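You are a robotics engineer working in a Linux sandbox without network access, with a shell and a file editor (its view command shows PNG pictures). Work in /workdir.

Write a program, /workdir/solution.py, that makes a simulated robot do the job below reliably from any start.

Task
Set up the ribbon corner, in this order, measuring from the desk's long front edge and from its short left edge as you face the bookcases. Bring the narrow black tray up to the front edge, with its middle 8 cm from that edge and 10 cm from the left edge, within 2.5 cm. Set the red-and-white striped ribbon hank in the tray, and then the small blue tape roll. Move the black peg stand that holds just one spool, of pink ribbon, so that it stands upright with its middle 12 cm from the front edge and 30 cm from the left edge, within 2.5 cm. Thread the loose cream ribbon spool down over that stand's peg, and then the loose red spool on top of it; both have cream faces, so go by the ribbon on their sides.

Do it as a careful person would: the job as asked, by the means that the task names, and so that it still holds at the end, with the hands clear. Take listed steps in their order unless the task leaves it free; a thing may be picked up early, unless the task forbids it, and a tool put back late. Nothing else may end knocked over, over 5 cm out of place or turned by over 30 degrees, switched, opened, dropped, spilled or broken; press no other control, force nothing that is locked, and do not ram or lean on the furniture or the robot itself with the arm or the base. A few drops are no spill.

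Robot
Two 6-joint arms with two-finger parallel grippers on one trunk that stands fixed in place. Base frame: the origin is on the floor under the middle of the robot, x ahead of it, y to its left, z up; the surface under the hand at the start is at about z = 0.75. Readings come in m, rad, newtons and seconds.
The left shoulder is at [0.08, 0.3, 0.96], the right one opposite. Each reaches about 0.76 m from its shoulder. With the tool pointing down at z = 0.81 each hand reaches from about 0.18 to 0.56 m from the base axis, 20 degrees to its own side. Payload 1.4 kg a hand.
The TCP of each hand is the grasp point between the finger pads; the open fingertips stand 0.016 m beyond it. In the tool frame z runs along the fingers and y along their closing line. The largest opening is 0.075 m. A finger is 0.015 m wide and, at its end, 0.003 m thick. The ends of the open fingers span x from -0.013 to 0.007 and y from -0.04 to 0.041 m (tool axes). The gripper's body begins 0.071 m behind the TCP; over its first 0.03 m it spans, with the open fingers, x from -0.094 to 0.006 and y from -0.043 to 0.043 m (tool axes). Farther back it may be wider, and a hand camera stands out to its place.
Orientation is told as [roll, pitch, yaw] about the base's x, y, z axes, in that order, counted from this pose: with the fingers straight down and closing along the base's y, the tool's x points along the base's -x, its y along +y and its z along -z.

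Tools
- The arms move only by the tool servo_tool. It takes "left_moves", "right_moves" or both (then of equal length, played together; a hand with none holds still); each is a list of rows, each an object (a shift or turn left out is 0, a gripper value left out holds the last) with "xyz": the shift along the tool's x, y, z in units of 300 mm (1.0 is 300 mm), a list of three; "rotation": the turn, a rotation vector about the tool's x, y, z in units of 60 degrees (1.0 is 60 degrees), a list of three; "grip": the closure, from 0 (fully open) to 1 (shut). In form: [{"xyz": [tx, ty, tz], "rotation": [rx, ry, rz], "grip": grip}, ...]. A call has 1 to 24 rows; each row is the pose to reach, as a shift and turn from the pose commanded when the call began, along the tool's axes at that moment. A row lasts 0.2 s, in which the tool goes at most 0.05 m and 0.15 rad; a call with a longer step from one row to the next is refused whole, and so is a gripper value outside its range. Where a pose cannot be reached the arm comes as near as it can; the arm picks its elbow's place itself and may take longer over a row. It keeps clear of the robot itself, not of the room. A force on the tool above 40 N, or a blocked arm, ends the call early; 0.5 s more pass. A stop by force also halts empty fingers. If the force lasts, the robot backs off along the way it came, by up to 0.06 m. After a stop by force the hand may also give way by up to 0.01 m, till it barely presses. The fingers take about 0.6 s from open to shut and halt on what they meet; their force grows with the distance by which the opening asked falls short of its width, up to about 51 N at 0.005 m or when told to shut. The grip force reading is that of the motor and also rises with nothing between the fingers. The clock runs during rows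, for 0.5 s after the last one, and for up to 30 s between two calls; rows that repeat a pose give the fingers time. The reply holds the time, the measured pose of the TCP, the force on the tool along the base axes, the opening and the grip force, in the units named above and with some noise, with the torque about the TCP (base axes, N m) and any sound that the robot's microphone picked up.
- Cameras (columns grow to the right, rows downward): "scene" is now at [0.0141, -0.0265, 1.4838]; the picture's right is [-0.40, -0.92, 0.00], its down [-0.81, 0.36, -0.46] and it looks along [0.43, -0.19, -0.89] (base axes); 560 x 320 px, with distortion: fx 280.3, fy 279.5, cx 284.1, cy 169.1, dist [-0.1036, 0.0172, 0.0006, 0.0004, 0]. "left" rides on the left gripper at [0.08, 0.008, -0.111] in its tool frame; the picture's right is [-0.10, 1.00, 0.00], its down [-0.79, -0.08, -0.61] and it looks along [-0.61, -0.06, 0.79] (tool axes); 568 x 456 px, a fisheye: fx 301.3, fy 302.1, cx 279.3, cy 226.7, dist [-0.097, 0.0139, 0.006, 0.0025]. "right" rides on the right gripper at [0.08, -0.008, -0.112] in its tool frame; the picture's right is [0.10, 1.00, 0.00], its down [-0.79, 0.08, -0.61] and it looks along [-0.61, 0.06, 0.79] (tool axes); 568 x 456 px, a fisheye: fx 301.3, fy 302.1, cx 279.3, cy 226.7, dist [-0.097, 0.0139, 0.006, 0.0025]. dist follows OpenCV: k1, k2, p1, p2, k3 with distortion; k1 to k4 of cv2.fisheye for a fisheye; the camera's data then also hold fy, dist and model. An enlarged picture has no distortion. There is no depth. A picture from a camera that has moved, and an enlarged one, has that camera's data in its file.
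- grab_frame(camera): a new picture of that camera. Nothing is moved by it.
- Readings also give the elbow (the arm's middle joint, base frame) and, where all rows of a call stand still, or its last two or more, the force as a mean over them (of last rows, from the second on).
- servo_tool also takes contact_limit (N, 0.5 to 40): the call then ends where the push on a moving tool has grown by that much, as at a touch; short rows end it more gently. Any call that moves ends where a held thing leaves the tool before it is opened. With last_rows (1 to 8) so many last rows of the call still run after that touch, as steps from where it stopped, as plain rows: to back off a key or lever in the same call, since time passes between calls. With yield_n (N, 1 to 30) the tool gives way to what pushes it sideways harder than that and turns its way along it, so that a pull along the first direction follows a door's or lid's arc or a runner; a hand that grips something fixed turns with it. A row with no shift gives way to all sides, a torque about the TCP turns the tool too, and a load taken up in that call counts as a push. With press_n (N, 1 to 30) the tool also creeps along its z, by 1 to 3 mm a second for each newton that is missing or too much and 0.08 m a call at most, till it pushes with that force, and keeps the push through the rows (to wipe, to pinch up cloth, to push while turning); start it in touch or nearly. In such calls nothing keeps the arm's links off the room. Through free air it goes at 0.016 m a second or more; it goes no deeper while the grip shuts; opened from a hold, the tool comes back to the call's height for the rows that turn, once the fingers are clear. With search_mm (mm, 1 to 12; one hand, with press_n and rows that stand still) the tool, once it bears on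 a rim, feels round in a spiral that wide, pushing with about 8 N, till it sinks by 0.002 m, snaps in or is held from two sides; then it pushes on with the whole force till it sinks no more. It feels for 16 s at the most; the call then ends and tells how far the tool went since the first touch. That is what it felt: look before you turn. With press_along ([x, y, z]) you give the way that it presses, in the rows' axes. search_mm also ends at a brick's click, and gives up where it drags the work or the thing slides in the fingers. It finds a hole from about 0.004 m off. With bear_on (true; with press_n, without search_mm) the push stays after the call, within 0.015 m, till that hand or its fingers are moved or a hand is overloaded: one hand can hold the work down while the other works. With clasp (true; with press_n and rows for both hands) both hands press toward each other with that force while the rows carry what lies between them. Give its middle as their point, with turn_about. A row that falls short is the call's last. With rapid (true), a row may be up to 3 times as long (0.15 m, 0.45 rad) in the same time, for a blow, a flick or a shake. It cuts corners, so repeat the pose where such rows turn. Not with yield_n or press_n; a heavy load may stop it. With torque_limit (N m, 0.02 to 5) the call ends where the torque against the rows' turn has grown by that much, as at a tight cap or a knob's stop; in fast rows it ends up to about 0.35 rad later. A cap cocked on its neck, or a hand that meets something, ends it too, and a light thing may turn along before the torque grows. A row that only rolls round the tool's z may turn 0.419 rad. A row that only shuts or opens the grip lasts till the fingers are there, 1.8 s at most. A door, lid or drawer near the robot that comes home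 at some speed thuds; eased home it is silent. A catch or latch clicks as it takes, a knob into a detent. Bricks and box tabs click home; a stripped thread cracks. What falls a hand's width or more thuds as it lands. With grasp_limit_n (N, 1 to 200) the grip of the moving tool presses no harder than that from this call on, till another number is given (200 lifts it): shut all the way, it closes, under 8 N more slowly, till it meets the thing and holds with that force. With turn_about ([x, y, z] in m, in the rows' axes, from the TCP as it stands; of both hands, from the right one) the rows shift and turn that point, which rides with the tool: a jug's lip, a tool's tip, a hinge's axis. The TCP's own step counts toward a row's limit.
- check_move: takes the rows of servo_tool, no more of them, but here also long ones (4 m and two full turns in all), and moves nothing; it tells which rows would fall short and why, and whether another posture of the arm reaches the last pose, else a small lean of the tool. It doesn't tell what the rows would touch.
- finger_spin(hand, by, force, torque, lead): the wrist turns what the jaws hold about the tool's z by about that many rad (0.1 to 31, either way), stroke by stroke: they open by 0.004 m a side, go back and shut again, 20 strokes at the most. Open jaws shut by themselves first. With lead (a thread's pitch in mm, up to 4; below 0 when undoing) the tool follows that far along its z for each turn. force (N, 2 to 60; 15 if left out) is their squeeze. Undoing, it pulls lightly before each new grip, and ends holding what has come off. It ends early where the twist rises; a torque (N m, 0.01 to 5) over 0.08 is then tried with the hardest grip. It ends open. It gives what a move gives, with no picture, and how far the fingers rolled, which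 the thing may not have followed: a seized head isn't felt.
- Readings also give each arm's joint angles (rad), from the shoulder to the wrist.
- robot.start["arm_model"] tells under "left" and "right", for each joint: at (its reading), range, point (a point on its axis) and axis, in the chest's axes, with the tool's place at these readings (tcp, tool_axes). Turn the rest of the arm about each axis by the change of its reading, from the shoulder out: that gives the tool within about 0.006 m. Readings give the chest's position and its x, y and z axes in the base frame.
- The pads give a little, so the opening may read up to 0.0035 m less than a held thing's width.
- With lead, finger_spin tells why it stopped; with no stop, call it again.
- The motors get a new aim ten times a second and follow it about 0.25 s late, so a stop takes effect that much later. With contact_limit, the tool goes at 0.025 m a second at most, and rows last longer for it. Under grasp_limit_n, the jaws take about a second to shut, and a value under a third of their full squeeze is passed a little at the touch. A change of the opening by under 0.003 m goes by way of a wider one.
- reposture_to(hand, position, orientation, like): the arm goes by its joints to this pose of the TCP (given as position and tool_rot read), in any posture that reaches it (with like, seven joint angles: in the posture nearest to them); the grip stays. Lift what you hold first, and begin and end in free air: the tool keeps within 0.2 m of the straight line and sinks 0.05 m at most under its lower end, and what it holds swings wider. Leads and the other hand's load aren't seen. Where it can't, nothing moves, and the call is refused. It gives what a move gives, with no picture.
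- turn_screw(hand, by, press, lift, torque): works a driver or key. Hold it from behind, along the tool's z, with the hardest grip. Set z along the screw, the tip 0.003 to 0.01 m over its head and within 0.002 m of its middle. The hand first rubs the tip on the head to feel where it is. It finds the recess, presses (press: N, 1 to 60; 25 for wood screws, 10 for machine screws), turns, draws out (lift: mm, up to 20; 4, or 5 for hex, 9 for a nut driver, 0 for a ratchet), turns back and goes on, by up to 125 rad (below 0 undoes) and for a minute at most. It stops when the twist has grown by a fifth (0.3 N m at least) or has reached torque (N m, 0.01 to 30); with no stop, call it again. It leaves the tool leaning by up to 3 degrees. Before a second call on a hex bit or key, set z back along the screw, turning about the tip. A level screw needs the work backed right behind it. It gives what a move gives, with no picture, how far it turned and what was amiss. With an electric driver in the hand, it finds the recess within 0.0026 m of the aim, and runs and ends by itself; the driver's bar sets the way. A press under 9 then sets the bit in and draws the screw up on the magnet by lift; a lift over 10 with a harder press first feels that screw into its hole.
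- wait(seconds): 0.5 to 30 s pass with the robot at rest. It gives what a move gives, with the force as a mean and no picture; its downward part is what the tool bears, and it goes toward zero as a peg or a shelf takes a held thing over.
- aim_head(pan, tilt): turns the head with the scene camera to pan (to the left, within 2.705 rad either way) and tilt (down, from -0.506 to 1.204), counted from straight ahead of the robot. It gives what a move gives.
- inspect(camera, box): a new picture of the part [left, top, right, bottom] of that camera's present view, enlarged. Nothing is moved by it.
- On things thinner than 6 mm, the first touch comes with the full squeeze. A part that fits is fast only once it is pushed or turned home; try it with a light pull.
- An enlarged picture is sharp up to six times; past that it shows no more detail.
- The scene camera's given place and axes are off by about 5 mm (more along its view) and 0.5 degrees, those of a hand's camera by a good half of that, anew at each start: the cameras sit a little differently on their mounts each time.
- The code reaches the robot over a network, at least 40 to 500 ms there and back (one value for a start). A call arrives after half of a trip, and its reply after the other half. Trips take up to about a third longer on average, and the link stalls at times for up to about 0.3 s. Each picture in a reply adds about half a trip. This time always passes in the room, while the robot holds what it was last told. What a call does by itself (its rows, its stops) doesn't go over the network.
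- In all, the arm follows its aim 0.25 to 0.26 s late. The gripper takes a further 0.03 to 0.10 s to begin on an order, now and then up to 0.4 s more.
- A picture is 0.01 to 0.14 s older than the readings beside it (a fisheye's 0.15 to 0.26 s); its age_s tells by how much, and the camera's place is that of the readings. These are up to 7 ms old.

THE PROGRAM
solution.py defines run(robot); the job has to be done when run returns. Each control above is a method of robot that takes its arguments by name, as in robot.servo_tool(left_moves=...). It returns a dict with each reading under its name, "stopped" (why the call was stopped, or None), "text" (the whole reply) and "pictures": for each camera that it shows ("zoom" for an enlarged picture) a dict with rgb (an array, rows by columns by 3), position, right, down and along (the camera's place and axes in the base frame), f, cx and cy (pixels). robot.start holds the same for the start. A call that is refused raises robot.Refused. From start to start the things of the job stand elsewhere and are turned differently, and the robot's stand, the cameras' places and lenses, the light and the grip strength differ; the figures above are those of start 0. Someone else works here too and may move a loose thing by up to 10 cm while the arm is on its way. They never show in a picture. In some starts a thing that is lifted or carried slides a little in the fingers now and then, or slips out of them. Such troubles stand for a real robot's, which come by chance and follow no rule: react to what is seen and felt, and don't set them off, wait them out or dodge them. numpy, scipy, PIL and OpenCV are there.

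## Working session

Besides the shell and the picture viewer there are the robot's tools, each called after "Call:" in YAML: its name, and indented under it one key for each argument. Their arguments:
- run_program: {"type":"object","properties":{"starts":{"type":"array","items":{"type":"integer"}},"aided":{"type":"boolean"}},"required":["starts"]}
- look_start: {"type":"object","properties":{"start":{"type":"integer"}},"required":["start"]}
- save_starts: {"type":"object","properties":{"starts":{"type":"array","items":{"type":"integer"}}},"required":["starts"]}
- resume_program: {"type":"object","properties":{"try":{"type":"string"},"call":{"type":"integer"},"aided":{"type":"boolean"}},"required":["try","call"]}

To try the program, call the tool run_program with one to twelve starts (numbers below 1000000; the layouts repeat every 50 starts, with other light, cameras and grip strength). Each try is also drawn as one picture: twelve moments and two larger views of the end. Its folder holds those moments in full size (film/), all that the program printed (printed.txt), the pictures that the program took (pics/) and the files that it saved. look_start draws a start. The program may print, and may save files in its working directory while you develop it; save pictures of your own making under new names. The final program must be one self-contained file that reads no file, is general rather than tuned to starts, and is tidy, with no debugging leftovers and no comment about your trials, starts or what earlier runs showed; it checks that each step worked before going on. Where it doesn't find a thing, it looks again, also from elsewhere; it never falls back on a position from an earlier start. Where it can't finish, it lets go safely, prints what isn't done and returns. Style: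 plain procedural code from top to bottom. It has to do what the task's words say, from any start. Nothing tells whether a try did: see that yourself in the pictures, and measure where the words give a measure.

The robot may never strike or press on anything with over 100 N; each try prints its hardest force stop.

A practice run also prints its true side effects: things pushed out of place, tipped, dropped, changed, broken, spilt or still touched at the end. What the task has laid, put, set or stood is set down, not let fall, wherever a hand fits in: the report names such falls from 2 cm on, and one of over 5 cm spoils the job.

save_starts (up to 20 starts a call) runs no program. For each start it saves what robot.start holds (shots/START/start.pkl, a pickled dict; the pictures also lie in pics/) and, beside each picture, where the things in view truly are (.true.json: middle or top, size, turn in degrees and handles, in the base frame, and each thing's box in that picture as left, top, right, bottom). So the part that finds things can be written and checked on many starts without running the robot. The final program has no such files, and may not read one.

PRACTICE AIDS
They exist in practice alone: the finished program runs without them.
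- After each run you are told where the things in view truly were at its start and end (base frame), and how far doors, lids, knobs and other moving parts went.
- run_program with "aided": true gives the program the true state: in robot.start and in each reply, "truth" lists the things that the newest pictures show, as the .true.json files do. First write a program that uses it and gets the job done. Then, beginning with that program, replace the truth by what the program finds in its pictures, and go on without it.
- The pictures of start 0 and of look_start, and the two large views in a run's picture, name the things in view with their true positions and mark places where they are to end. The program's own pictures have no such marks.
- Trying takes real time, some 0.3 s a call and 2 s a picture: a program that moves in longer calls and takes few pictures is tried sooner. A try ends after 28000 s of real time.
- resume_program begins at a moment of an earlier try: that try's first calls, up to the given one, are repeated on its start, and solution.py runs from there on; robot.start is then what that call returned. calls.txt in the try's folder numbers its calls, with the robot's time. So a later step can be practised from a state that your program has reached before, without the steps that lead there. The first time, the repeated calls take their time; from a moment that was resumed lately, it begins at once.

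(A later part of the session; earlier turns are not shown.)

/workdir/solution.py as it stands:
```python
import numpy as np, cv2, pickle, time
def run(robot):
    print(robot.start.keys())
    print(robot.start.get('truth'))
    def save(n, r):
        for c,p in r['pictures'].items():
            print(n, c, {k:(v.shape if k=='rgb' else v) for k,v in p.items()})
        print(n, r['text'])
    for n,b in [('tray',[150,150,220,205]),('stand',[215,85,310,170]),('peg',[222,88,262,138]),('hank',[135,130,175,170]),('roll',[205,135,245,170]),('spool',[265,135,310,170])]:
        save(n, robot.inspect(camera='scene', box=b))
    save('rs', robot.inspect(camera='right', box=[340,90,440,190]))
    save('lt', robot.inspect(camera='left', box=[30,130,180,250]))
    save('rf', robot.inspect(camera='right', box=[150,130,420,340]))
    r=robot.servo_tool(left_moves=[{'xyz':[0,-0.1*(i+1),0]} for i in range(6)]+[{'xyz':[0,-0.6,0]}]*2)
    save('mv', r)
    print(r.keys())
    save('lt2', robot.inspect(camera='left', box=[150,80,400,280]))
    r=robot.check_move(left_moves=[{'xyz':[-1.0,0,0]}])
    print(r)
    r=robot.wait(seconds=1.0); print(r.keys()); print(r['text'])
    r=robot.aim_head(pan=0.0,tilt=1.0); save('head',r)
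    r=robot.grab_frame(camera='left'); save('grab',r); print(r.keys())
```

View /workdir/view/a.png

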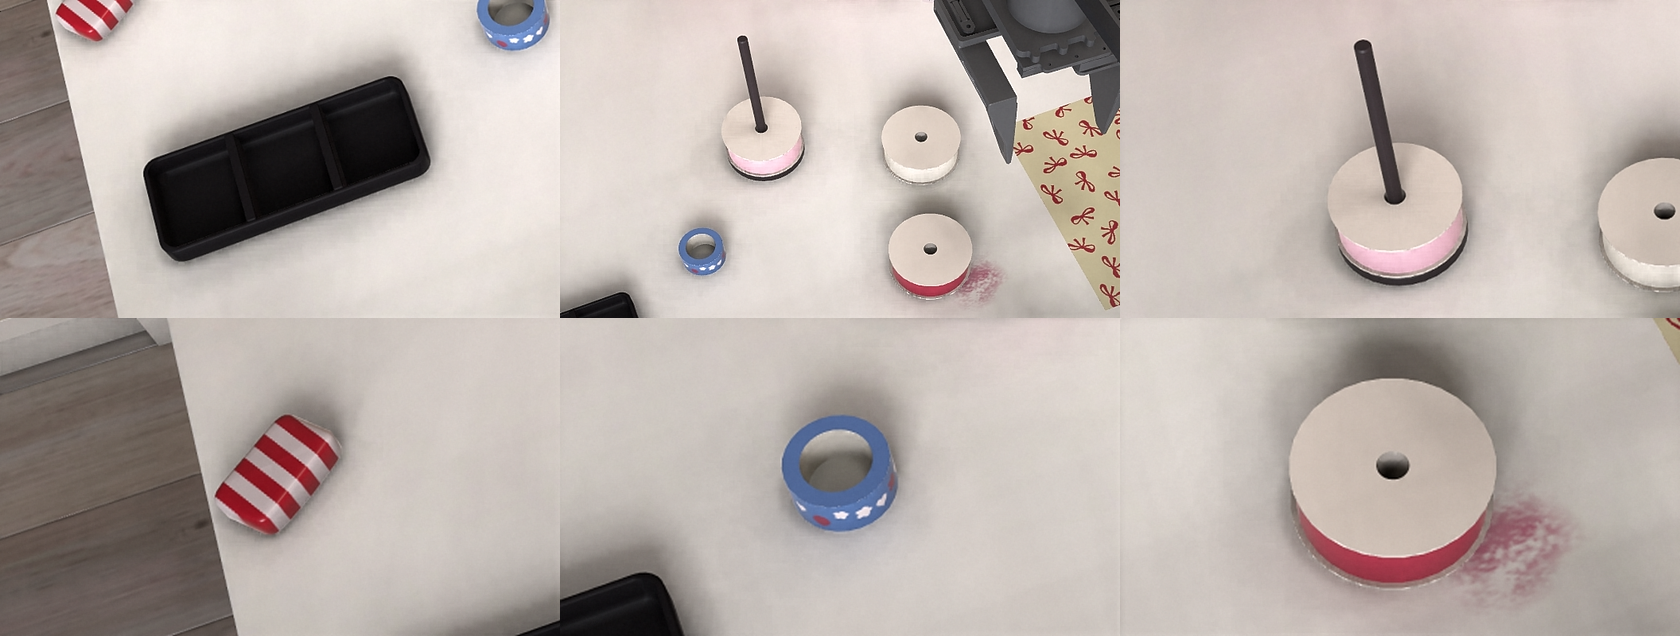

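View /workdir/view/b.png

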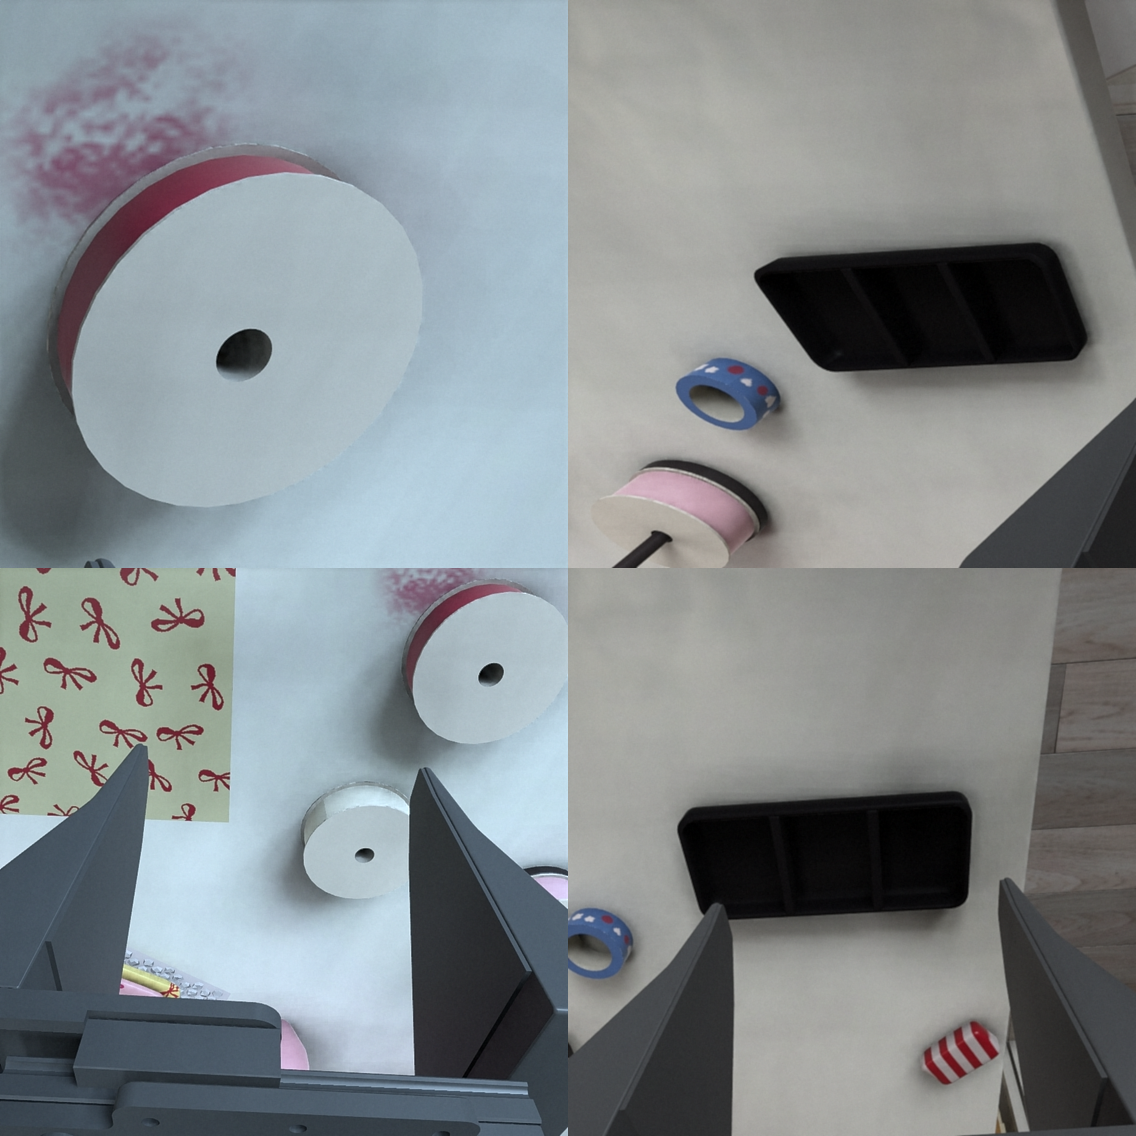

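View /workdir/runs/004_start0/film.png

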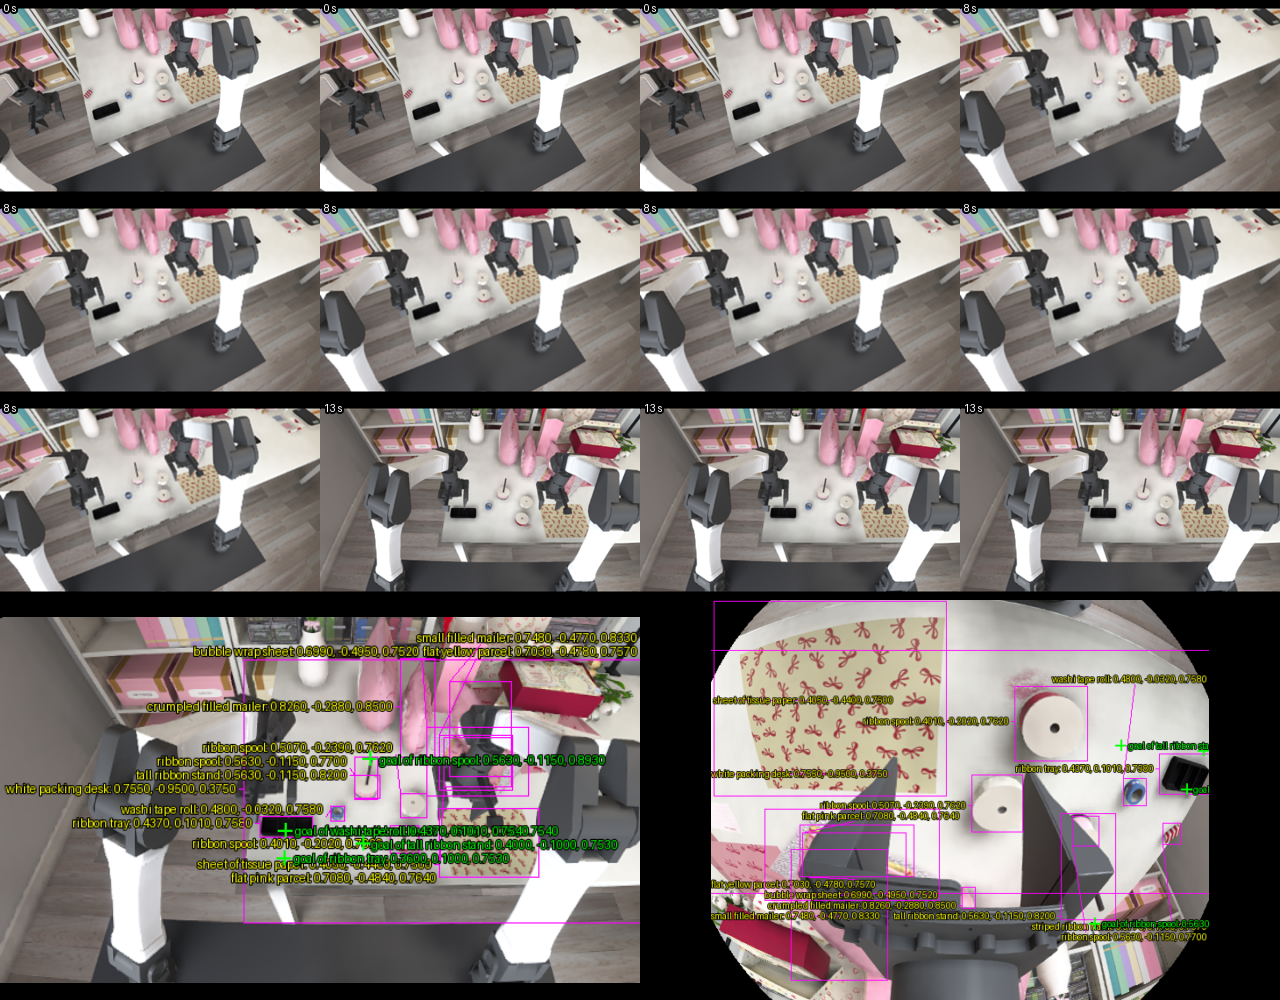

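```bash
cd /workdir; mkdir -p dev; python3 - <<'E'
import json,pickle,numpy as np
print('st front left | tray(rel) | hank | roll | stand | spoolA | spoolB  (rel = from front, from left)')
names=set()
for i in range(40):
    t=json.load(open(f'shots/{i}/pics/000_scene.true.json'))['things']
    for c in ('left','right'):
        for x in json.load(open(f'shots/{i}/pics/000_{c}.true.json'))['things']: names.add(x['name'])
    for x in t: names.add(x['name'])
    g=lambda n:[x for x in t if x['name']==n and 'centre' in x]
    d=g('white packing desk')[0]; fx=d['centre'][0]-0.475; ly=d['centre'][1]+1.15
    s=f"{i:2d} {fx:.2f} {ly:.2f} {d['yaw']:.0f}"
    for n in ['ribbon tray','striped ribbon hank','washi tape roll','tall ribbon stand','ribbon spool']:
        for x in g(n):
            if n=='ribbon spool' and x['centre'][2]>0.765: continue
            s+=f" | {x['centre'][0]:.3f} {x['centre'][1]:6.3f} ({x['centre'][0]-fx:.2f},{ly-x['centre'][1]:.2f})"
            if n=='ribbon tray': s+=f" {x['yaw']:.0f}"
    print(s)
print(names)
E
```

```text
st front left | tray(rel) | hank | roll | stand | spoolA | spoolB  (rel = from front, from left)
 0 0.28 0.20 -90 | 0.437  0.101 (0.16,0.10) 0 | 0.577  0.169 (0.30,0.03) | 0.480 -0.032 (0.20,0.23) | 0.563 -0.115 (0.28,0.31) | 0.507 -0.239 (0.23,0.44) | 0.401 -0.202 (0.12,0.40)
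 1 0.23 0.25 -90 | 0.471  0.077 (0.24,0.17) 0 | 0.418  0.220 (0.19,0.03) | 0.370  0.029 (0.14,0.22) | 0.509 -0.081 (0.28,0.33) | 0.474 -0.198 (0.24,0.45) | 0.264 -0.194 (0.03,0.44)
 2 0.28 0.20 -90 | 0.661  0.115 (0.38,0.08) 0 | 0.505  0.096 (0.22,0.10) | 0.402 -0.014 (0.12,0.21) | 0.555 -0.095 (0.28,0.29) | 0.508 -0.206 (0.23,0.41) | 0.381 -0.211 (0.10,0.41)
 3 0.23 0.25 -90 | 0.622  0.090 (0.39,0.16) 0 | 0.492  0.205 (0.26,0.04) | 0.482  0.026 (0.25,0.22) | 0.458 -0.064 (0.23,0.31) | 0.427 -0.188 (0.20,0.44) | 0.282 -0.164 (0.05,0.41)
 4 0.28 0.25 -90 | 0.533  0.049 (0.25,0.20) 0 | 0.479  0.226 (0.20,0.02) | 0.383  0.005 (0.10,0.24) | 0.583 -0.078 (0.30,0.33) | 0.509 -0.182 (0.23,0.43) | 0.331 -0.175 (0.05,0.42)
 5 0.28 0.25 -90 | 0.656  0.109 (0.38,0.14) 0 | 0.476  0.149 (0.20,0.10) | 0.486  0.001 (0.21,0.25) | 0.535 -0.078 (0.26,0.33) | 0.486 -0.211 (0.21,0.46) | 0.384 -0.187 (0.10,0.44)
 6 0.28 0.20 -90 | 0.681  0.082 (0.40,0.12) 0 | 0.553  0.162 (0.27,0.04) | 0.501  0.012 (0.22,0.19) | 0.520 -0.096 (0.24,0.30) | 0.498 -0.215 (0.22,0.41) | 0.388 -0.209 (0.11,0.41)
 7 0.28 0.20 -90 | 0.633 -0.074 (0.35,0.27) 0 | 0.537  0.108 (0.26,0.09) | 0.465  0.168 (0.18,0.03) | 0.534 -0.107 (0.25,0.31) | 0.516 -0.234 (0.24,0.43) | 0.316 -0.205 (0.04,0.40)
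 8 0.23 0.25 -90 | 0.599  0.113 (0.37,0.14) 0 | 0.540  0.230 (0.31,0.02) | 0.435  0.145 (0.21,0.10) | 0.507 -0.047 (0.28,0.30) | 0.427 -0.164 (0.20,0.41) | 0.304 -0.166 (0.07,0.42)
 9 0.28 0.30 -90 | 0.542  0.234 (0.26,0.07) 0 | 0.469  0.252 (0.19,0.05) | 0.429  0.047 (0.15,0.25) | 0.557 -0.023 (0.28,0.32) | 0.536 -0.137 (0.26,0.44) | 0.427 -0.132 (0.15,0.43)
10 0.28 0.30 -90 | 0.663  0.075 (0.38,0.22) 0 | 0.505  0.259 (0.22,0.04) | 0.595  0.166 (0.31,0.13) | 0.552 -0.001 (0.27,0.30) | 0.520 -0.137 (0.24,0.44) | 0.365 -0.099 (0.08,0.40)
11 0.33 0.30 -90 | 0.676  0.092 (0.35,0.21) 0 | 0.524  0.236 (0.19,0.06) | 0.421  0.037 (0.09,0.26) | 0.608 -0.033 (0.28,0.33) | 0.582 -0.141 (0.25,0.44) | 0.385 -0.099 (0.05,0.40)
12 0.33 0.20 -90 | 0.708  0.116 (0.38,0.08) 0 | 0.629  0.127 (0.30,0.07) | 0.492 -0.049 (0.16,0.25) | 0.619 -0.133 (0.29,0.33) | 0.558 -0.254 (0.23,0.45) | 0.405 -0.213 (0.07,0.41)
13 0.28 0.20 -90 | 0.686 -0.019 (0.41,0.22) 0 | 0.492  0.155 (0.21,0.04) | 0.471  0.052 (0.19,0.15) | 0.541 -0.117 (0.26,0.32) | 0.473 -0.218 (0.19,0.42) | 0.344 -0.199 (0.06,0.40)
14 0.33 0.25 -90 | 0.568  0.056 (0.24,0.19) 0 | 0.621  0.212 (0.29,0.04) | 0.437 -0.023 (0.11,0.27) | 0.571 -0.078 (0.24,0.33) | 0.532 -0.213 (0.20,0.46) | 0.425 -0.183 (0.09,0.43)
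15 0.28 0.25 -90 | 0.678  0.144 (0.40,0.11) 0 | 0.536  0.229 (0.26,0.02) | 0.444  0.021 (0.16,0.23) | 0.536 -0.055 (0.26,0.30) | 0.515 -0.165 (0.23,0.41) | 0.341 -0.148 (0.06,0.40)
16 0.23 0.25 -90 | 0.562  0.053 (0.33,0.20) 0 | 0.429  0.195 (0.20,0.05) | 0.420  0.109 (0.19,0.14) | 0.529 -0.078 (0.30,0.33) | 0.475 -0.196 (0.24,0.45) | 0.335 -0.169 (0.11,0.42)
17 0.33 0.20 -90 | 0.602  0.123 (0.27,0.08) 0 | 0.532  0.127 (0.20,0.07) | 0.530  0.051 (0.20,0.15) | 0.555 -0.130 (0.22,0.33) | 0.526 -0.239 (0.20,0.44) | 0.406 -0.237 (0.08,0.44)
18 0.28 0.25 -90 | 0.589  0.157 (0.31,0.09) 0 | 0.485  0.199 (0.20,0.05) | 0.503  0.027 (0.22,0.22) | 0.515 -0.060 (0.23,0.31) | 0.499 -0.180 (0.22,0.43) | 0.381 -0.152 (0.10,0.40)
19 0.23 0.25 -90 | 0.393  0.048 (0.16,0.20) 0 | 0.430  0.167 (0.20,0.08) | 0.315  0.010 (0.09,0.24) | 0.489 -0.030 (0.26,0.28) | 0.435 -0.173 (0.21,0.42) | 0.315 -0.149 (0.09,0.40)
20 0.28 0.25 -90 | 0.670  0.021 (0.39,0.23) 0 | 0.489  0.215 (0.21,0.03) | 0.417 -0.019 (0.14,0.27) | 0.525 -0.063 (0.24,0.31) | 0.459 -0.216 (0.18,0.47) | 0.349 -0.182 (0.07,0.43)
21 0.33 0.20 -90 | 0.684 -0.060 (0.35,0.26) 0 | 0.637  0.167 (0.31,0.03) | 0.595 -0.001 (0.26,0.20) | 0.581 -0.133 (0.25,0.33) | 0.506 -0.242 (0.18,0.44) | 0.381 -0.211 (0.05,0.41)
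22 0.28 0.20 -90 | 0.549  0.093 (0.27,0.11) 0 | 0.466  0.157 (0.19,0.04) | 0.360 -0.048 (0.08,0.25) | 0.569 -0.101 (0.29,0.30) | 0.533 -0.250 (0.25,0.45) | 0.344 -0.208 (0.06,0.41)
23 0.28 0.25 -90 | 0.541  0.106 (0.26,0.14) 0 | 0.462  0.206 (0.18,0.04) | 0.435 -0.051 (0.15,0.30) | 0.554 -0.087 (0.27,0.34) | 0.486 -0.206 (0.21,0.46) | 0.348 -0.161 (0.07,0.41)
24 0.28 0.20 -90 | 0.595  0.030 (0.31,0.17) 0 | 0.509  0.062 (0.23,0.14) | 0.493 -0.046 (0.21,0.25) | 0.542 -0.139 (0.26,0.34) | 0.480 -0.256 (0.20,0.46) | 0.325 -0.217 (0.04,0.42)
25 0.23 0.30 -90 | 0.492  0.111 (0.26,0.19) 0 | 0.460  0.233 (0.23,0.07) | 0.322  0.080 (0.09,0.22) | 0.496 -0.013 (0.27,0.31) | 0.481 -0.119 (0.25,0.42) | 0.264 -0.105 (0.03,0.40)
26 0.28 0.30 -90 | 0.642  0.137 (0.36,0.16) 0 | 0.531  0.116 (0.25,0.18) | 0.474 -0.008 (0.19,0.31) | 0.563 -0.045 (0.28,0.34) | 0.494 -0.144 (0.21,0.44) | 0.391 -0.109 (0.11,0.41)
27 0.28 0.25 -90 | 0.585  0.176 (0.30,0.07) 0 | 0.508  0.204 (0.23,0.05) | 0.346  0.036 (0.07,0.21) | 0.522 -0.054 (0.24,0.30) | 0.487 -0.204 (0.21,0.45) | 0.370 -0.170 (0.09,0.42)
28 0.23 0.25 -90 | 0.529  0.078 (0.30,0.17) 0 | 0.470  0.227 (0.24,0.02) | 0.285  0.050 (0.05,0.20) | 0.462 -0.084 (0.23,0.33) | 0.419 -0.196 (0.19,0.45) | 0.281 -0.161 (0.05,0.41)
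29 0.23 0.25 -90 | 0.508  0.195 (0.28,0.05) 0 | 0.426  0.082 (0.20,0.17) | 0.504  0.059 (0.27,0.19) | 0.514 -0.063 (0.28,0.31) | 0.437 -0.198 (0.21,0.45) | 0.265 -0.168 (0.04,0.42)
30 0.28 0.30 -90 | 0.601  0.103 (0.32,0.20) 0 | 0.575  0.260 (0.29,0.04) | 0.373  0.048 (0.09,0.25) | 0.516 -0.006 (0.24,0.31) | 0.441 -0.137 (0.16,0.44) | 0.319 -0.106 (0.04,0.41)
31 0.33 0.25 -90 | 0.547  0.060 (0.22,0.19) 0 | 0.616  0.217 (0.29,0.03) | 0.528  0.227 (0.20,0.02) | 0.558 -0.069 (0.23,0.32) | 0.529 -0.199 (0.20,0.45) | 0.380 -0.173 (0.05,0.42)
32 0.23 0.25 -90 | 0.615  0.175 (0.39,0.07) 0 | 0.422  0.125 (0.19,0.12) | 0.368  0.037 (0.14,0.21) | 0.460 -0.074 (0.23,0.32) | 0.444 -0.194 (0.21,0.44) | 0.287 -0.161 (0.06,0.41)
33 0.28 0.25 -90 | 0.543  0.172 (0.26,0.08) 0 | 0.466  0.220 (0.19,0.03) | 0.350  0.017 (0.07,0.23) | 0.535 -0.075 (0.26,0.32) | 0.465 -0.178 (0.18,0.43) | 0.354 -0.162 (0.07,0.41)
34 0.33 0.25 -90 | 0.635  0.078 (0.30,0.17) 0 | 0.610  0.237 (0.28,0.01) | 0.537  0.088 (0.21,0.16) | 0.562 -0.095 (0.23,0.34) | 0.540 -0.180 (0.21,0.43) | 0.437 -0.193 (0.11,0.44)
35 0.33 0.30 -90 | 0.688  0.152 (0.36,0.15) 0 | 0.518  0.191 (0.19,0.11) | 0.407  0.088 (0.08,0.21) | 0.562 -0.020 (0.23,0.32) | 0.525 -0.128 (0.19,0.43) | 0.376 -0.108 (0.05,0.41)
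36 0.33 0.25 -90 | 0.664  0.105 (0.33,0.14) 0 | 0.587  0.157 (0.26,0.09) | 0.563  0.021 (0.23,0.23) | 0.614 -0.071 (0.28,0.32) | 0.575 -0.189 (0.24,0.44) | 0.379 -0.186 (0.05,0.44)
37 0.28 0.20 -90 | 0.634  0.106 (0.35,0.09) 0 | 0.491  0.053 (0.21,0.15) | 0.437 -0.099 (0.16,0.30) | 0.540 -0.112 (0.26,0.31) | 0.512 -0.215 (0.23,0.41) | 0.390 -0.231 (0.11,0.43)
38 0.33 0.25 -90 | 0.656  0.065 (0.33,0.18) 0 | 0.605  0.188 (0.27,0.06) | 0.566  0.047 (0.24,0.20) | 0.586 -0.094 (0.26,0.34) | 0.536 -0.196 (0.21,0.45) | 0.437 -0.167 (0.11,0.42)
39 0.23 0.25 -90 | 0.532  0.150 (0.30,0.10) 0 | 0.451  0.159 (0.22,0.09) | 0.431  0.080 (0.20,0.17) | 0.493 -0.055 (0.26,0.30) | 0.470 -0.160 (0.24,0.41) | 0.338 -0.159 (0.11,0.41)
{'white packing desk', 'crumpled filled mailer', 'washi tape roll', 'ribbon spool', 'bubble wrap sheet', 'ribbon tray', 'flat yellow parcel', 'small filled mailer', 'tall ribbon stand', 'sheet of tissue paper', 'flat pink parcel', 'striped ribbon hank', 'order card'}
```

```bash
cd /workdir; cat > dev/base.py <<'E'
import numpy as np, cv2, pickle, time
from scipy.spatial.transform import Rotation as Rot
DOWN = np.diag([-1., 1., -1.])
S = {}
def rv(v): return Rot.from_rotvec(v).as_matrix()
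def pose(side, r=None):
    r = r or S['r']
    return np.array(r[side+'_position']), Rot.from_euler('xyz', r[side+'_tool_rot']).as_matrix() @ DOWN
def ori(yaw=0, pitch=0):
    "pitch>0: fingers swing toward tool -x (forward at yaw 0)"
    return rv([0,0,np.radians(yaw)]) @ rv([0,-np.radians(pitch),0]) @ DOWN
def servo(side, rows, **kw):
    r = S['robot'].servo_tool(**{side+'_moves': rows}, **kw); S['r'] = r
    if r['stopped']: print('STOPPED', r['stopped'])
    return r
def go(side, p, R=None, grip=None, step=0.04, hold=1, **kw):
    while True:
        p0, R0 = pose(side)
        if R is None: R = R0
        d = R0.T @ (np.array(p)-p0); w = Rot.from_matrix(R0.T @ R).as_rotvec()
        n = max(1, int(np.ceil(max(np.linalg.norm(d)/step, np.linalg.norm(w)/0.14))))
        m = min(n, 24-hold)
        rows = [dict(xyz=list(d*(i+1)/n/0.3), rotation=list(w*(i+1)/n/(np.pi/3))) for i in range(m)]
        rows += [dict(rows[-1]) for _ in range(hold)]
        if grip is not None:
            for x in rows: x['grip'] = grip
        r = servo(side, rows, **kw)
        if m == n or r['stopped']: return r
def nudge(side, d, hold=1, **kw):
    p0, R0 = pose(side)
    return servo(side, [dict(xyz=list(R0.T @ np.array(d)/0.3))]*(1+hold), **kw)
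def cam_axes(c): return np.array([c['right'], c['down'], c['along']])
def project(c, P):
    X = (np.asarray(P, float) - c['position']) @ cam_axes(c).T
    x, y = X[...,0]/X[...,2], X[...,1]/X[...,2]
    m = c.get('model')
    if m == 'fisheye':
        rr = np.hypot(X[...,0], X[...,1]); t = np.arctan2(rr, X[...,2]); k = c['dist']
        td = t*(1+k[0]*t**2+k[1]*t**4+k[2]*t**6+k[3]*t**8)
        x, y = X[...,0]*td/np.maximum(rr,1e-12), X[...,1]*td/np.maximum(rr,1e-12)
    elif m == 'radial':
        k1,k2,p1,p2,k3 = c['dist']; r2 = x*x+y*y; g = 1+k1*r2+k2*r2**2+k3*r2**3
        x, y = x*g+2*p1*x*y+p2*(r2+2*x*x), y*g+p1*(r2+2*y*y)+2*p2*x*y
    return np.stack([c['f']*x+c['cx'], c.get('fy', c['f'])*y+c['cy']], -1)
def zoom(cam, full, P, half):
    u = project(full, P)
    return S['robot'].inspect(camera=cam, box=[int(u[0]-half[0]), int(u[1]-half[1]), int(u[0]+half[0]), int(u[1]+half[1])])['pictures']['zoom']
def grab(cam): return S['robot'].grab_frame(camera=cam)['pictures'][cam]
def truth(name, r=None):
    return [t for t in (r or S['r'])['truth'] if t['name']==name and 'centre' in t]
E
cat > dev/exp1.py <<'E'
def run(robot):
    S['robot']=robot; S['r']=robot.start
    log=[]
    S['r']=robot.aim_head(pan=0.0,tilt=0.95)
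    full=grab('scene'); C=full['position']
    P=np.array([0.42,0.10,1.0])
    v=(P-C)/np.linalg.norm(P-C)
    # side view: tool y toward the camera; front view: tool x toward the camera
    z=np.array([0,0,-1.])-v*(-v[2]); 
    for name in ('front','side'):
        z=np.array([0.0,-1.0,0]); z-=v*(v@z); z/=np.linalg.norm(z)
        if name=='front': x=-v; y=np.cross(z,x)
        else: y=v; x=np.cross(y,z)
        R=np.column_stack([x,y,z])
        Pq=np.array([0.40,0.0,1.0])
        try:
            S['r']=robot.reposture_to(hand='left',position=list(Pq),orientation=list(Rot.from_matrix(R@DOWN).as_euler('xyz')))
        except robot.Refused as e:
            print('refused',name,e); continue
        print(name,S['r']['text'])
        p,R=pose('left')
        zz=zoom('scene',full,p-0.11*R[:,2],(85,48)); log.append((name,S['r'],zz))
        servo('left',[dict(grip=1.0)]); print(S['r']['text'])
        zz=zoom('scene',full,p-0.11*R[:,2],(85,48)); log.append((name+'shut',S['r'],zz))
        log.append((name+'own',S['r'],grab('left')))
        servo('left',[dict(grip=0.0)])
    # fine motion, right hand
    P=np.array([0.40,-0.15,0.93]); go('right',P,ori(0,0)); print('err',pose('right')[0]-P)
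    for i in range(4):
        go('right',P,ori(0,0)); print('err',np.round(1e3*(pose('right')[0]-P),1),S['r']['right_tool_rot'])
    for ax in range(3):
        for sg in (1,-1):
            for i in range(8):
                p0=pose('right')[0]; d=np.zeros(3); d[ax]=0.001*sg
                nudge('right',d); print(ax,sg,np.round(1e3*(pose('right')[0]-p0),1),S['r']['right_joint angles'],S['r']['right_wrist_force'])
    pickle.dump(log,open('log.pkl','wb'))
E
cat dev/base.py dev/exp1.py > solution.py
```

```text
(no output)
```

Call:
run_program:
  starts: [0]
  aided: true

```text
start 0: the program ran to its end; ended at 79 s after 62 calls; force stops 0; side effects: none; picture: runs/005_start0/film.png
truly, at the start (base frame, m): ribbon tray middle [0.437, 0.101, 0.758], turned 0.0 degrees; white packing desk middle [0.755, -0.95, 0.375], turned -90.0 degrees; striped ribbon hank middle [0.577, 0.169, 0.757], turned 132.0 degrees; ribbon tray top [0.437, 0.101, 0.754], turned 0.0 degrees; washi tape roll middle [0.48, -0.032, 0.758], turned 129.0 degrees; tall ribbon stand middle [0.563, -0.115, 0.82], turned -112.0 degrees; ribbon spool middle [0.507, -0.239, 0.762], turned -133.0 degrees; ribbon spool middle [0.401, -0.202, 0.762], turned 84.0 degrees; sheet of tissue paper middle [0.405, -0.44, 0.75], its own corners [[0.305, -0.315, 0.75], [0.305, -0.565, 0.75], [0.505, -0.565, 0.75], [0.505, -0.315, 0.75]], 100% lying open; ribbon spool middle [0.563, -0.115, 0.77], turned -112.0 degrees; flat yellow parcel middle [0.703, -0.478, 0.757], turned -32.0 degrees; flat pink parcel middle [0.708, -0.484, 0.764], turned -31.0 degrees; bubble wrap sheet middle [0.699, -0.495, 0.752], turned -90.0 degrees; small filled mailer middle [0.748, -0.477, 0.833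], turned -90.0 degrees; crumpled filled mailer middle [0.826, -0.288, 0.85], turned -90.0 degrees
truly, at the end (base frame, m): ribbon tray middle [0.437, 0.101, 0.758], turned 0.0 degrees; white packing desk middle [0.755, -0.95, 0.375], turned -90.0 degrees; striped ribbon hank middle [0.577, 0.169, 0.757], turned 132.0 degrees; ribbon tray top [0.437, 0.101, 0.754], turned 0.0 degrees; washi tape roll middle [0.48, -0.032, 0.758], turned 129.0 degrees; tall ribbon stand middle [0.563, -0.115, 0.82], turned -112.0 degrees; ribbon spool middle [0.507, -0.239, 0.762], turned -133.0 degrees; ribbon spool middle [0.401, -0.202, 0.762], turned 84.0 degrees; ribbon spool middle [0.563, -0.115, 0.77], turned -112.0 degrees; sheet of tissue paper middle [0.405, -0.44, 0.75], its own corners [[0.305, -0.315, 0.75], [0.305, -0.565, 0.75], [0.505, -0.565, 0.75], [0.505, -0.315, 0.75]], 100% lying open
] [-3.4, -2.0, -2.4]
1 1 [0.3 1.1 0.2] [0.377, 0.581, 0.0, 1.302, 1.281, 1.569, 0.374] [-1.5, -0.9, -0.8]
1 1 [0.5 1.1 0.9] [0.379, 0.581, 0.0, 1.299, 1.283, 1.569, 0.375] [-0.1, -2.0, -2.5]
1 1 [-0.6  1.2  0.2] [0.382, 0.581, 0.0, 1.297, 1.283, 1.569, 0.379] [-1.4, -0.4, -0.8]
1 1 [ 0.1  0.1 -0.1] [0.382, 0.583, 0.0, 1.297, 1.281, 1.569, 0.379] [-1.1, -1.1, -0.9]
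1 1 [0.3 1.2 0.4] [0.384, 0.583, 0.0, 1.295, 1.283, 1.569, 0.38] [-0.5, -0.7, -1.0]
1 -1 [0.  0.1 0. ] [0.386, 0.583, 0.0, 1.295, 1.281, 1.569, 0.38] [-0.8, -1.2, -0.9]
1 -1 [ 0.2 -0.5  0. ] [0.384, 0.583, 0.0, 1.295, 1.283, 1.569, 0.38] [-1.7, -1.3, -1.5]
1 -1 [ 0.1 -0.3  0.1] [0.384, 0.581, 0.0, 1.295, 1.281, 1.569, 0.38] [0.0, -0.4, -1.4]
1 -1 [ 0.2 -0.4  0. ] [0.382, 0.581, 0.0, 1.295, 1.281, 1.569, 0.38] [0.9, 0.4, 0.4]
1 -1 [ 0.2 -0.5  0.1] [0.38, 0.581, 0.0, 1.295, 1.281, 1.569, 0.379] [1.8, 0.0, 0.2]
1 -1 [ 0.  -0.3  0. ] [0.38, 0.581, 0.0, 1.295, 1.281, 1.569, 0.377] [2.5, 1.4, 0.0]
1 -1 [ 0.  -0.9 -0.3] [0.379, 0.581, 0.0, 1.299, 1.281, 1.569, 0.375] [5.8, 3.3, 1.1]
1 -1 [ 0.2 -0.9  0.1] [0.377, 0.581, 0.0, 1.299, 1.281, 1.569, 0.374] [3.5, 2.6, 0.8]
2 1 [ 0.  -0.1  0. ] [0.375, 0.581, 0.0, 1.299, 1.281, 1.569, 0.374] [3.2, 1.9, -0.2]
2 1 [-0.3 -0.1  0.1] [0.375, 0.581, 0.0, 1.299, 1.283, 1.569, 0.374] [1.5, 1.3, -1.3]
2 1 [-0.7 -0.1  0.2] [0.375, 0.581, 0.0, 1.299, 1.286, 1.569, 0.374] [0.1, 0.9, -0.5]
2 1 [-0.9 -0.5  0.5] [0.375, 0.581, 0.0, 1.297, 1.292, 1.569, 0.372] [-0.2, 0.8, -1.3]
2 1 [0.2 0.1 0.6] [0.375, 0.579, 0.0, 1.293, 1.293, 1.569, 0.372] [-0.3, 0.1, -2.3]
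2 1 [-0.2  0.   0.1] [0.375, 0.579, 0.0, 1.293, 1.293, 1.569, 0.372] [1.4, 1.2, -1.7]
2 1 [-0.3 -0.5  1.3] [0.375, 0.579, 0.0, 1.29, 1.3, 1.569, 0.372] [-1.1, 0.1, -2.8]
2 1 [0.3 0.2 0.9] [0.375, 0.579, 0.0, 1.286, 1.304, 1.569, 0.372] [-1.0, 1.1, -2.5]
2 -1 [0.1 0.  0.1] [0.375, 0.579, 0.0, 1.286, 1.304, 1.569, 0.372] [-0.3, 0.6, -1.4]
2 -1 [ 0.4  0.1 -0.3] [0.375, 0.579, 0.0, 1.286, 1.3, 1.569, 0.372] [3.5, 1.5, -0.2]
2 -1 [0.  0.  0.1] [0.375, 0.579, 0.0, 1.286, 1.3, 1.569, 0.372] [3.9, 1.9, 0.5]
2 -1 [ 0.3  0.1 -0.1] [0.375, 0.579, 0.0, 1.286, 1.299, 1.569, 0.372] [2.8, 1.9, -0.2]
2 -1 [ 0.1  0.2 -0.6] [0.375, 0.579, 0.0, 1.29, 1.293, 1.569, 0.372] [3.8, 1.8, 0.6]
2 -1 [ 0.3 -0.2 -0.9] [0.375, 0.579, 0.0, 1.292, 1.292, 1.569, 0.372] [3.0, 1.6, 0.5]
2 -1 [-0.1  0.1 -1.6] [0.375, 0.579, 0.0, 1.299, 1.285, 1.569, 0.372] [2.9, 2.4, 0.3]
2 -1 [ 0.   0.1 -0.5] [0.375, 0.579, 0.0, 1.3, 1.283, 1.569, 0.372] [2.9, 2.6, 0.7]
```

```bash
cd /workdir; d=$(ls -d runs/*_start0 | tail -1); ls $d $d/pics; grep -v "^right_\|^chest\|^head" $d/printed.txt | cut -c1-300
```

```text
runs/005_start0:
calls.txt
film
film.png
log.pkl
pics
printed.txt
solution.py

runs/005_start0/pics:
000_left.json
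000_left.png
000_right.json
000_right.png
000_scene.json
000_scene.png
002_scene.json
002_scene.png
005_zoom.json
005_zoom.png
007_zoom.json
007_zoom.png
008_left.json
008_left.png
refused front it found no way there; nothing moved
side t: 4.2
left_position: [0.403, 0.0002, 0.9972]
left_tool_rot: [-1.41, -0.67, 0.003]
left_wrist_force: [4.6, -1.3, 0.0]
left_wrist_torque: [0.06, 0.01, 0.09]
left_opening: 0.0749
left_gripper_force: 0.3
left_joint angles: [0.36, 0.335, 0.0, 2.084, -0.572, 0.48, 0.649]
left_elbow: [0.1601, 0.2621, 1.2089]
t: 6.2
left_position: [0.4021, -0.0001, 0.9965]
left_tool_rot: [-1.41, -0.667, 0.006]
left_wrist_force: [3.1, -1.2, 0.0]
left_mean force: [3.1, -1.09, -1.21]
left_wrist_torque: [0.01, 0.01, 0.01]
left_opening: 0.0
left_gripper_force: 39.5
left_joint angles: [0.361, 0.335, 0.0, 2.089, -0.578, 0.48, 0.653]
left_elbow: [0.1601, 0.2621, 1.2089]
left joints allow a turn about the tool's z of: [2.618, -1.396]
err [ 0.     -0.0015  0.0022]
err [ 0.2 -0.5  0.8] [-0.002, -0.002, -0.004]
err [0.8 0.7 0.7] [0.005, -0.004, -0.004]
err [ 0.4  0.7 -0.2] [0.002, -0.003, 0.0]
err [ 0.4  0.7 -0.2] [0.002, -0.003, 0.0]
0 1 [ 0.  -0.2 -0.1] [0.374, 0.56, 0.0, 1.306, 1.274, 1.571, 0.374] [-0.7, -0.9, 0.0]
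0 1 [ 0.   0.  -0.1] [0.374, 0.56, 0.0, 1.304, 1.274, 1.571, 0.374] [-3.8, -1.0, 0.2]
0 1 [ 0.8 -0.3 -1.2] [0.372, 0.572, 0.0, 1.293, 1.281, 1.569, 0.368] [-8.3, -4.9, -2.5]
0 1 [ 0.9 -0.5 -0.3] [0.37, 0.574, 0.0, 1.29, 1.281, 1.569, 0.368] [-3.5, -1.7, -1.4]
0 1 [0.7 0.1 0.4] [0.37, 0.578, 0.0, 1.283, 1.286, 1.569, 0.368] [-6.5, -2.0, -2.3]
0 1 [ 1.1  0.1 -0.6] [0.368, 0.583, 0.0, 1.279, 1.286, 1.569, 0.367] [-8.1, -2.6, -0.6]
0 1 [ 1.   0.3 -0.4] [0.368, 0.588, 0.0, 1.272, 1.288, 1.569, 0.367] [-5.7, -1.3, -0.8]
0 1 [1.2 0.5 0.9] [0.368, 0.592, 0.0, 1.26, 1.293, 1.569, 0.367] [-3.3, -1.2, -1.0]
0 -1 [0.  0.2 0. ] [0.368, 0.592, 0.0, 1.26, 1.293, 1.569, 0.367] [-2.3, -1.3, -0.9]
0 -1 [-0.1  0.2  0. ] [0.37, 0.592, 0.0, 1.26, 1.293, 1.569, 0.367] [-0.2, -0.6, -0.2]
0 -1 [-1.  -0.8 -0.9] [0.368, 0.592, 0.0, 1.265, 1.293, 1.569, 0.367] [1.9, 1.6, 0.9]
0 -1 [-1.3  0.1 -1. ] [0.37, 0.592, 0.0, 1.272, 1.292, 1.569, 0.367] [2.7, 0.5, 1.1]
0 -1 [-1.9 -0.4 -2.2] [0.37, 0.59, 0.0, 1.281, 1.29, 1.569, 0.367] [4.4, 1.3, 1.2]
0 -1 [-0.5 -0.3 -1.1] [0.37, 0.59, 0.0, 1.286, 1.288, 1.569, 0.367] [4.5, 2.3, 0.5]
0 -1 [-1.1  0.1 -0.2] [0.372, 0.588, 0.0, 1.293, 1.285, 1.569, 0.368] [3.9, 1.3, 0.6]
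0 -1 [-1.7 -0.4 -0.4] [0.372, 0.581, 0.0, 1.304, 1.281, 1.569, 0.368] [5.3, 2.0, 1.3]
1 1 [-0.3  0.4  0. ] [0.374, 0.581, 0.0, 1.304, 1.281, 1.569, 0.368] [3.0, 1.4, -0.2]
1 1 [-0.1  0.3  0.1] [0.374, 0.581, 0.0, 1.304, 1.281, 1.569, 0.37] [2.3, 0.8, -1.7]
1 1 [-0.3  0.3  0. ] [0.375, 0.583, 0.0, 1.302, 1.283, 1.569, 0.372] [-3.4, -2.0, -2.4]
1 1 [0.3 1.1 0.2] [0.377, 0.581, 0.0, 1.302, 1.281, 1.569, 0.374] [-1.5, -0.9, -0.8]
1 1 [0.5 1.1 0.9] [0.379, 0.581, 0.0, 1.299, 1.283, 1.569, 0.375] [-0.1, -2.0, -2.5]
1 1 [-0.6  1.2  0.2] [0.382, 0.581, 0.0, 1.297, 1.283, 1.569, 0.379] [-1.4, -0.4, -0.8]
1 1 [ 0.1  0.1 -0.1] [0.382, 0.583, 0.0, 1.297, 1.281, 1.569, 0.379] [-1.1, -1.1, -0.9]
1 1 [0.3 1.2 0.4] [0.384, 0.583, 0.0, 1.295, 1.283, 1.569, 0.38] [-0.5, -0.7, -1.0]
1 -1 [0.  0.1 0. ] [0.386, 0.583, 0.0, 1.295, 1.281, 1.569, 0.38] [-0.8, -1.2, -0.9]
1 -1 [ 0.2 -0.5  0. ] [0.384, 0.583, 0.0, 1.295, 1.283, 1.569, 0.38] [-1.7, -1.3, -1.5]
1 -1 [ 0.1 -0.3  0.1] [0.384, 0.581, 0.0, 1.295, 1.281, 1.569, 0.38] [0.0, -0.4, -1.4]
1 -1 [ 0.2 -0.4  0. ] [0.382, 0.581, 0.0, 1.295, 1.281, 1.569, 0.38] [0.9, 0.4, 0.4]
1 -1 [ 0.2 -0.5  0.1] [0.38, 0.581, 0.0, 1.295, 1.281, 1.569, 0.379] [1.8, 0.0, 0.2]
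1 -1 [ 0.  -0.3  0. ] [0.38, 0.581, 0.0, 1.295, 1.281, 1.569, 0.377] [2.5, 1.4, 0.0]
1 -1 [ 0.  -0.9 -0.3] [0.379, 0.581, 0.0, 1.299, 1.281, 1.569, 0.375] [5.8, 3.3, 1.1]
1 -1 [ 0.2 -0.9  0.1] [0.377, 0.581, 0.0, 1.299, 1.281, 1.569, 0.374] [3.5, 2.6, 0.8]
2 1 [ 0.  -0.1  0. ] [0.375, 0.581, 0.0, 1.299, 1.281, 1.569, 0.374] [3.2, 1.9, -0.2]
2 1 [-0.3 -0.1  0.1] [0.375, 0.581, 0.0, 1.299, 1.283, 1.569, 0.374] [1.5, 1.3, -1.3]
2 1 [-0.7 -0.1  0.2] [0.375, 0.581, 0.0, 1.299, 1.286, 1.569, 0.374] [0.1, 0.9, -0.5]
2 1 [-0.9 -0.5  0.5] [0.375, 0.581, 0.0, 1.297, 1.292, 1.569, 0.372] [-0.2, 0.8, -1.3]
2 1 [0.2 0.1 0.6] [0.375, 0.579, 0.0, 1.293, 1.293, 1.569, 0.372] [-0.3, 0.1, -2.3]
2 1 [-0.2  0.   0.1] [0.375, 0.579, 0.0, 1.293, 1.293, 1.569, 0.372] [1.4, 1.2, -1.7]
2 1 [-0.3 -0.5  1.3] [0.375, 0.579, 0.0, 1.29, 1.3, 1.569, 0.372] [-1.1, 0.1, -2.8]
2 1 [0.3 0.2 0.9] [0.375, 0.579, 0.0, 1.286, 1.304, 1.569, 0.372] [-1.0, 1.1, -2.5]
2 -1 [0.1 0.  0.1] [0.375, 0.579, 0.0, 1.286, 1.304, 1.569, 0.372] [-0.3, 0.6, -1.4]
2 -1 [ 0.4  0.1 -0.3] [0.375, 0.579, 0.0, 1.286, 1.3, 1.569, 0.372] [3.5, 1.5, -0.2]
2 -1 [0.  0.  0.1] [0.375, 0.579, 0.0, 1.286, 1.3, 1.569, 0.372] [3.9, 1.9, 0.5]
2 -1 [ 0.3  0.1 -0.1] [0.375, 0.579, 0.0, 1.286, 1.299, 1.569, 0.372] [2.8, 1.9, -0.2]
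2 -1 [ 0.1  0.2 -0.6] [0.375, 0.579, 0.0, 1.29, 1.293, 1.569, 0.372] [3.8, 1.8, 0.6]
2 -1 [ 0.3 -0.2 -0.9] [0.375, 0.579, 0.0, 1.292, 1.292, 1.569, 0.372] [3.0, 1.6, 0.5]
2 -1 [-0.1  0.1 -1.6] [0.375, 0.579, 0.0, 1.299, 1.285, 1.569, 0.372] [2.9, 2.4, 0.3]
2 -1 [ 0.   0.1 -0.5] [0.375, 0.579, 0.0, 1.3, 1.283, 1.569, 0.372] [2.9, 2.6, 0.7]
```

```bash
cd /workdir; cat > dev/v1.py <<'E'
exec(open('dev/base.py').read())
log=pickle.load(open('runs/005_start0/log.pkl','rb'))
ims=[]
for n,r,z in log[:2]:
    p,R=pose('left',r)
    im=cv2.resize(z['rgb'][...,::-1],None,fx=2,fy=2,interpolation=cv2.INTER_CUBIC)
    im=(255*(im/255.)**0.6).astype(np.uint8)
    for x in np.arange(-0.12,0.121,0.02):
        for zz in np.arange(-0.24,0.021,0.02):
            u=project(z,p+R@[x,0,zz])*2+0.5
            cv2.circle(im,tuple(np.round(u).astype(int)),2 if (abs(x)>1e-6 and abs(zz)>1e-6) else 3,(0,255,0) if (abs(x)>1e-6 and abs(zz)>1e-6) else (0,0,255),-1)
    ims.append(im)
own=log[2][2]['rgb'][...,::-1]
o=np.zeros((ims[0].shape[0]*2,568,3),np.uint8); o[:456]=own
cv2.imwrite('view/a.png',np.hstack([np.vstack(ims),o]))
E
python3 dev/v1.py
```

```text
(no output)
```

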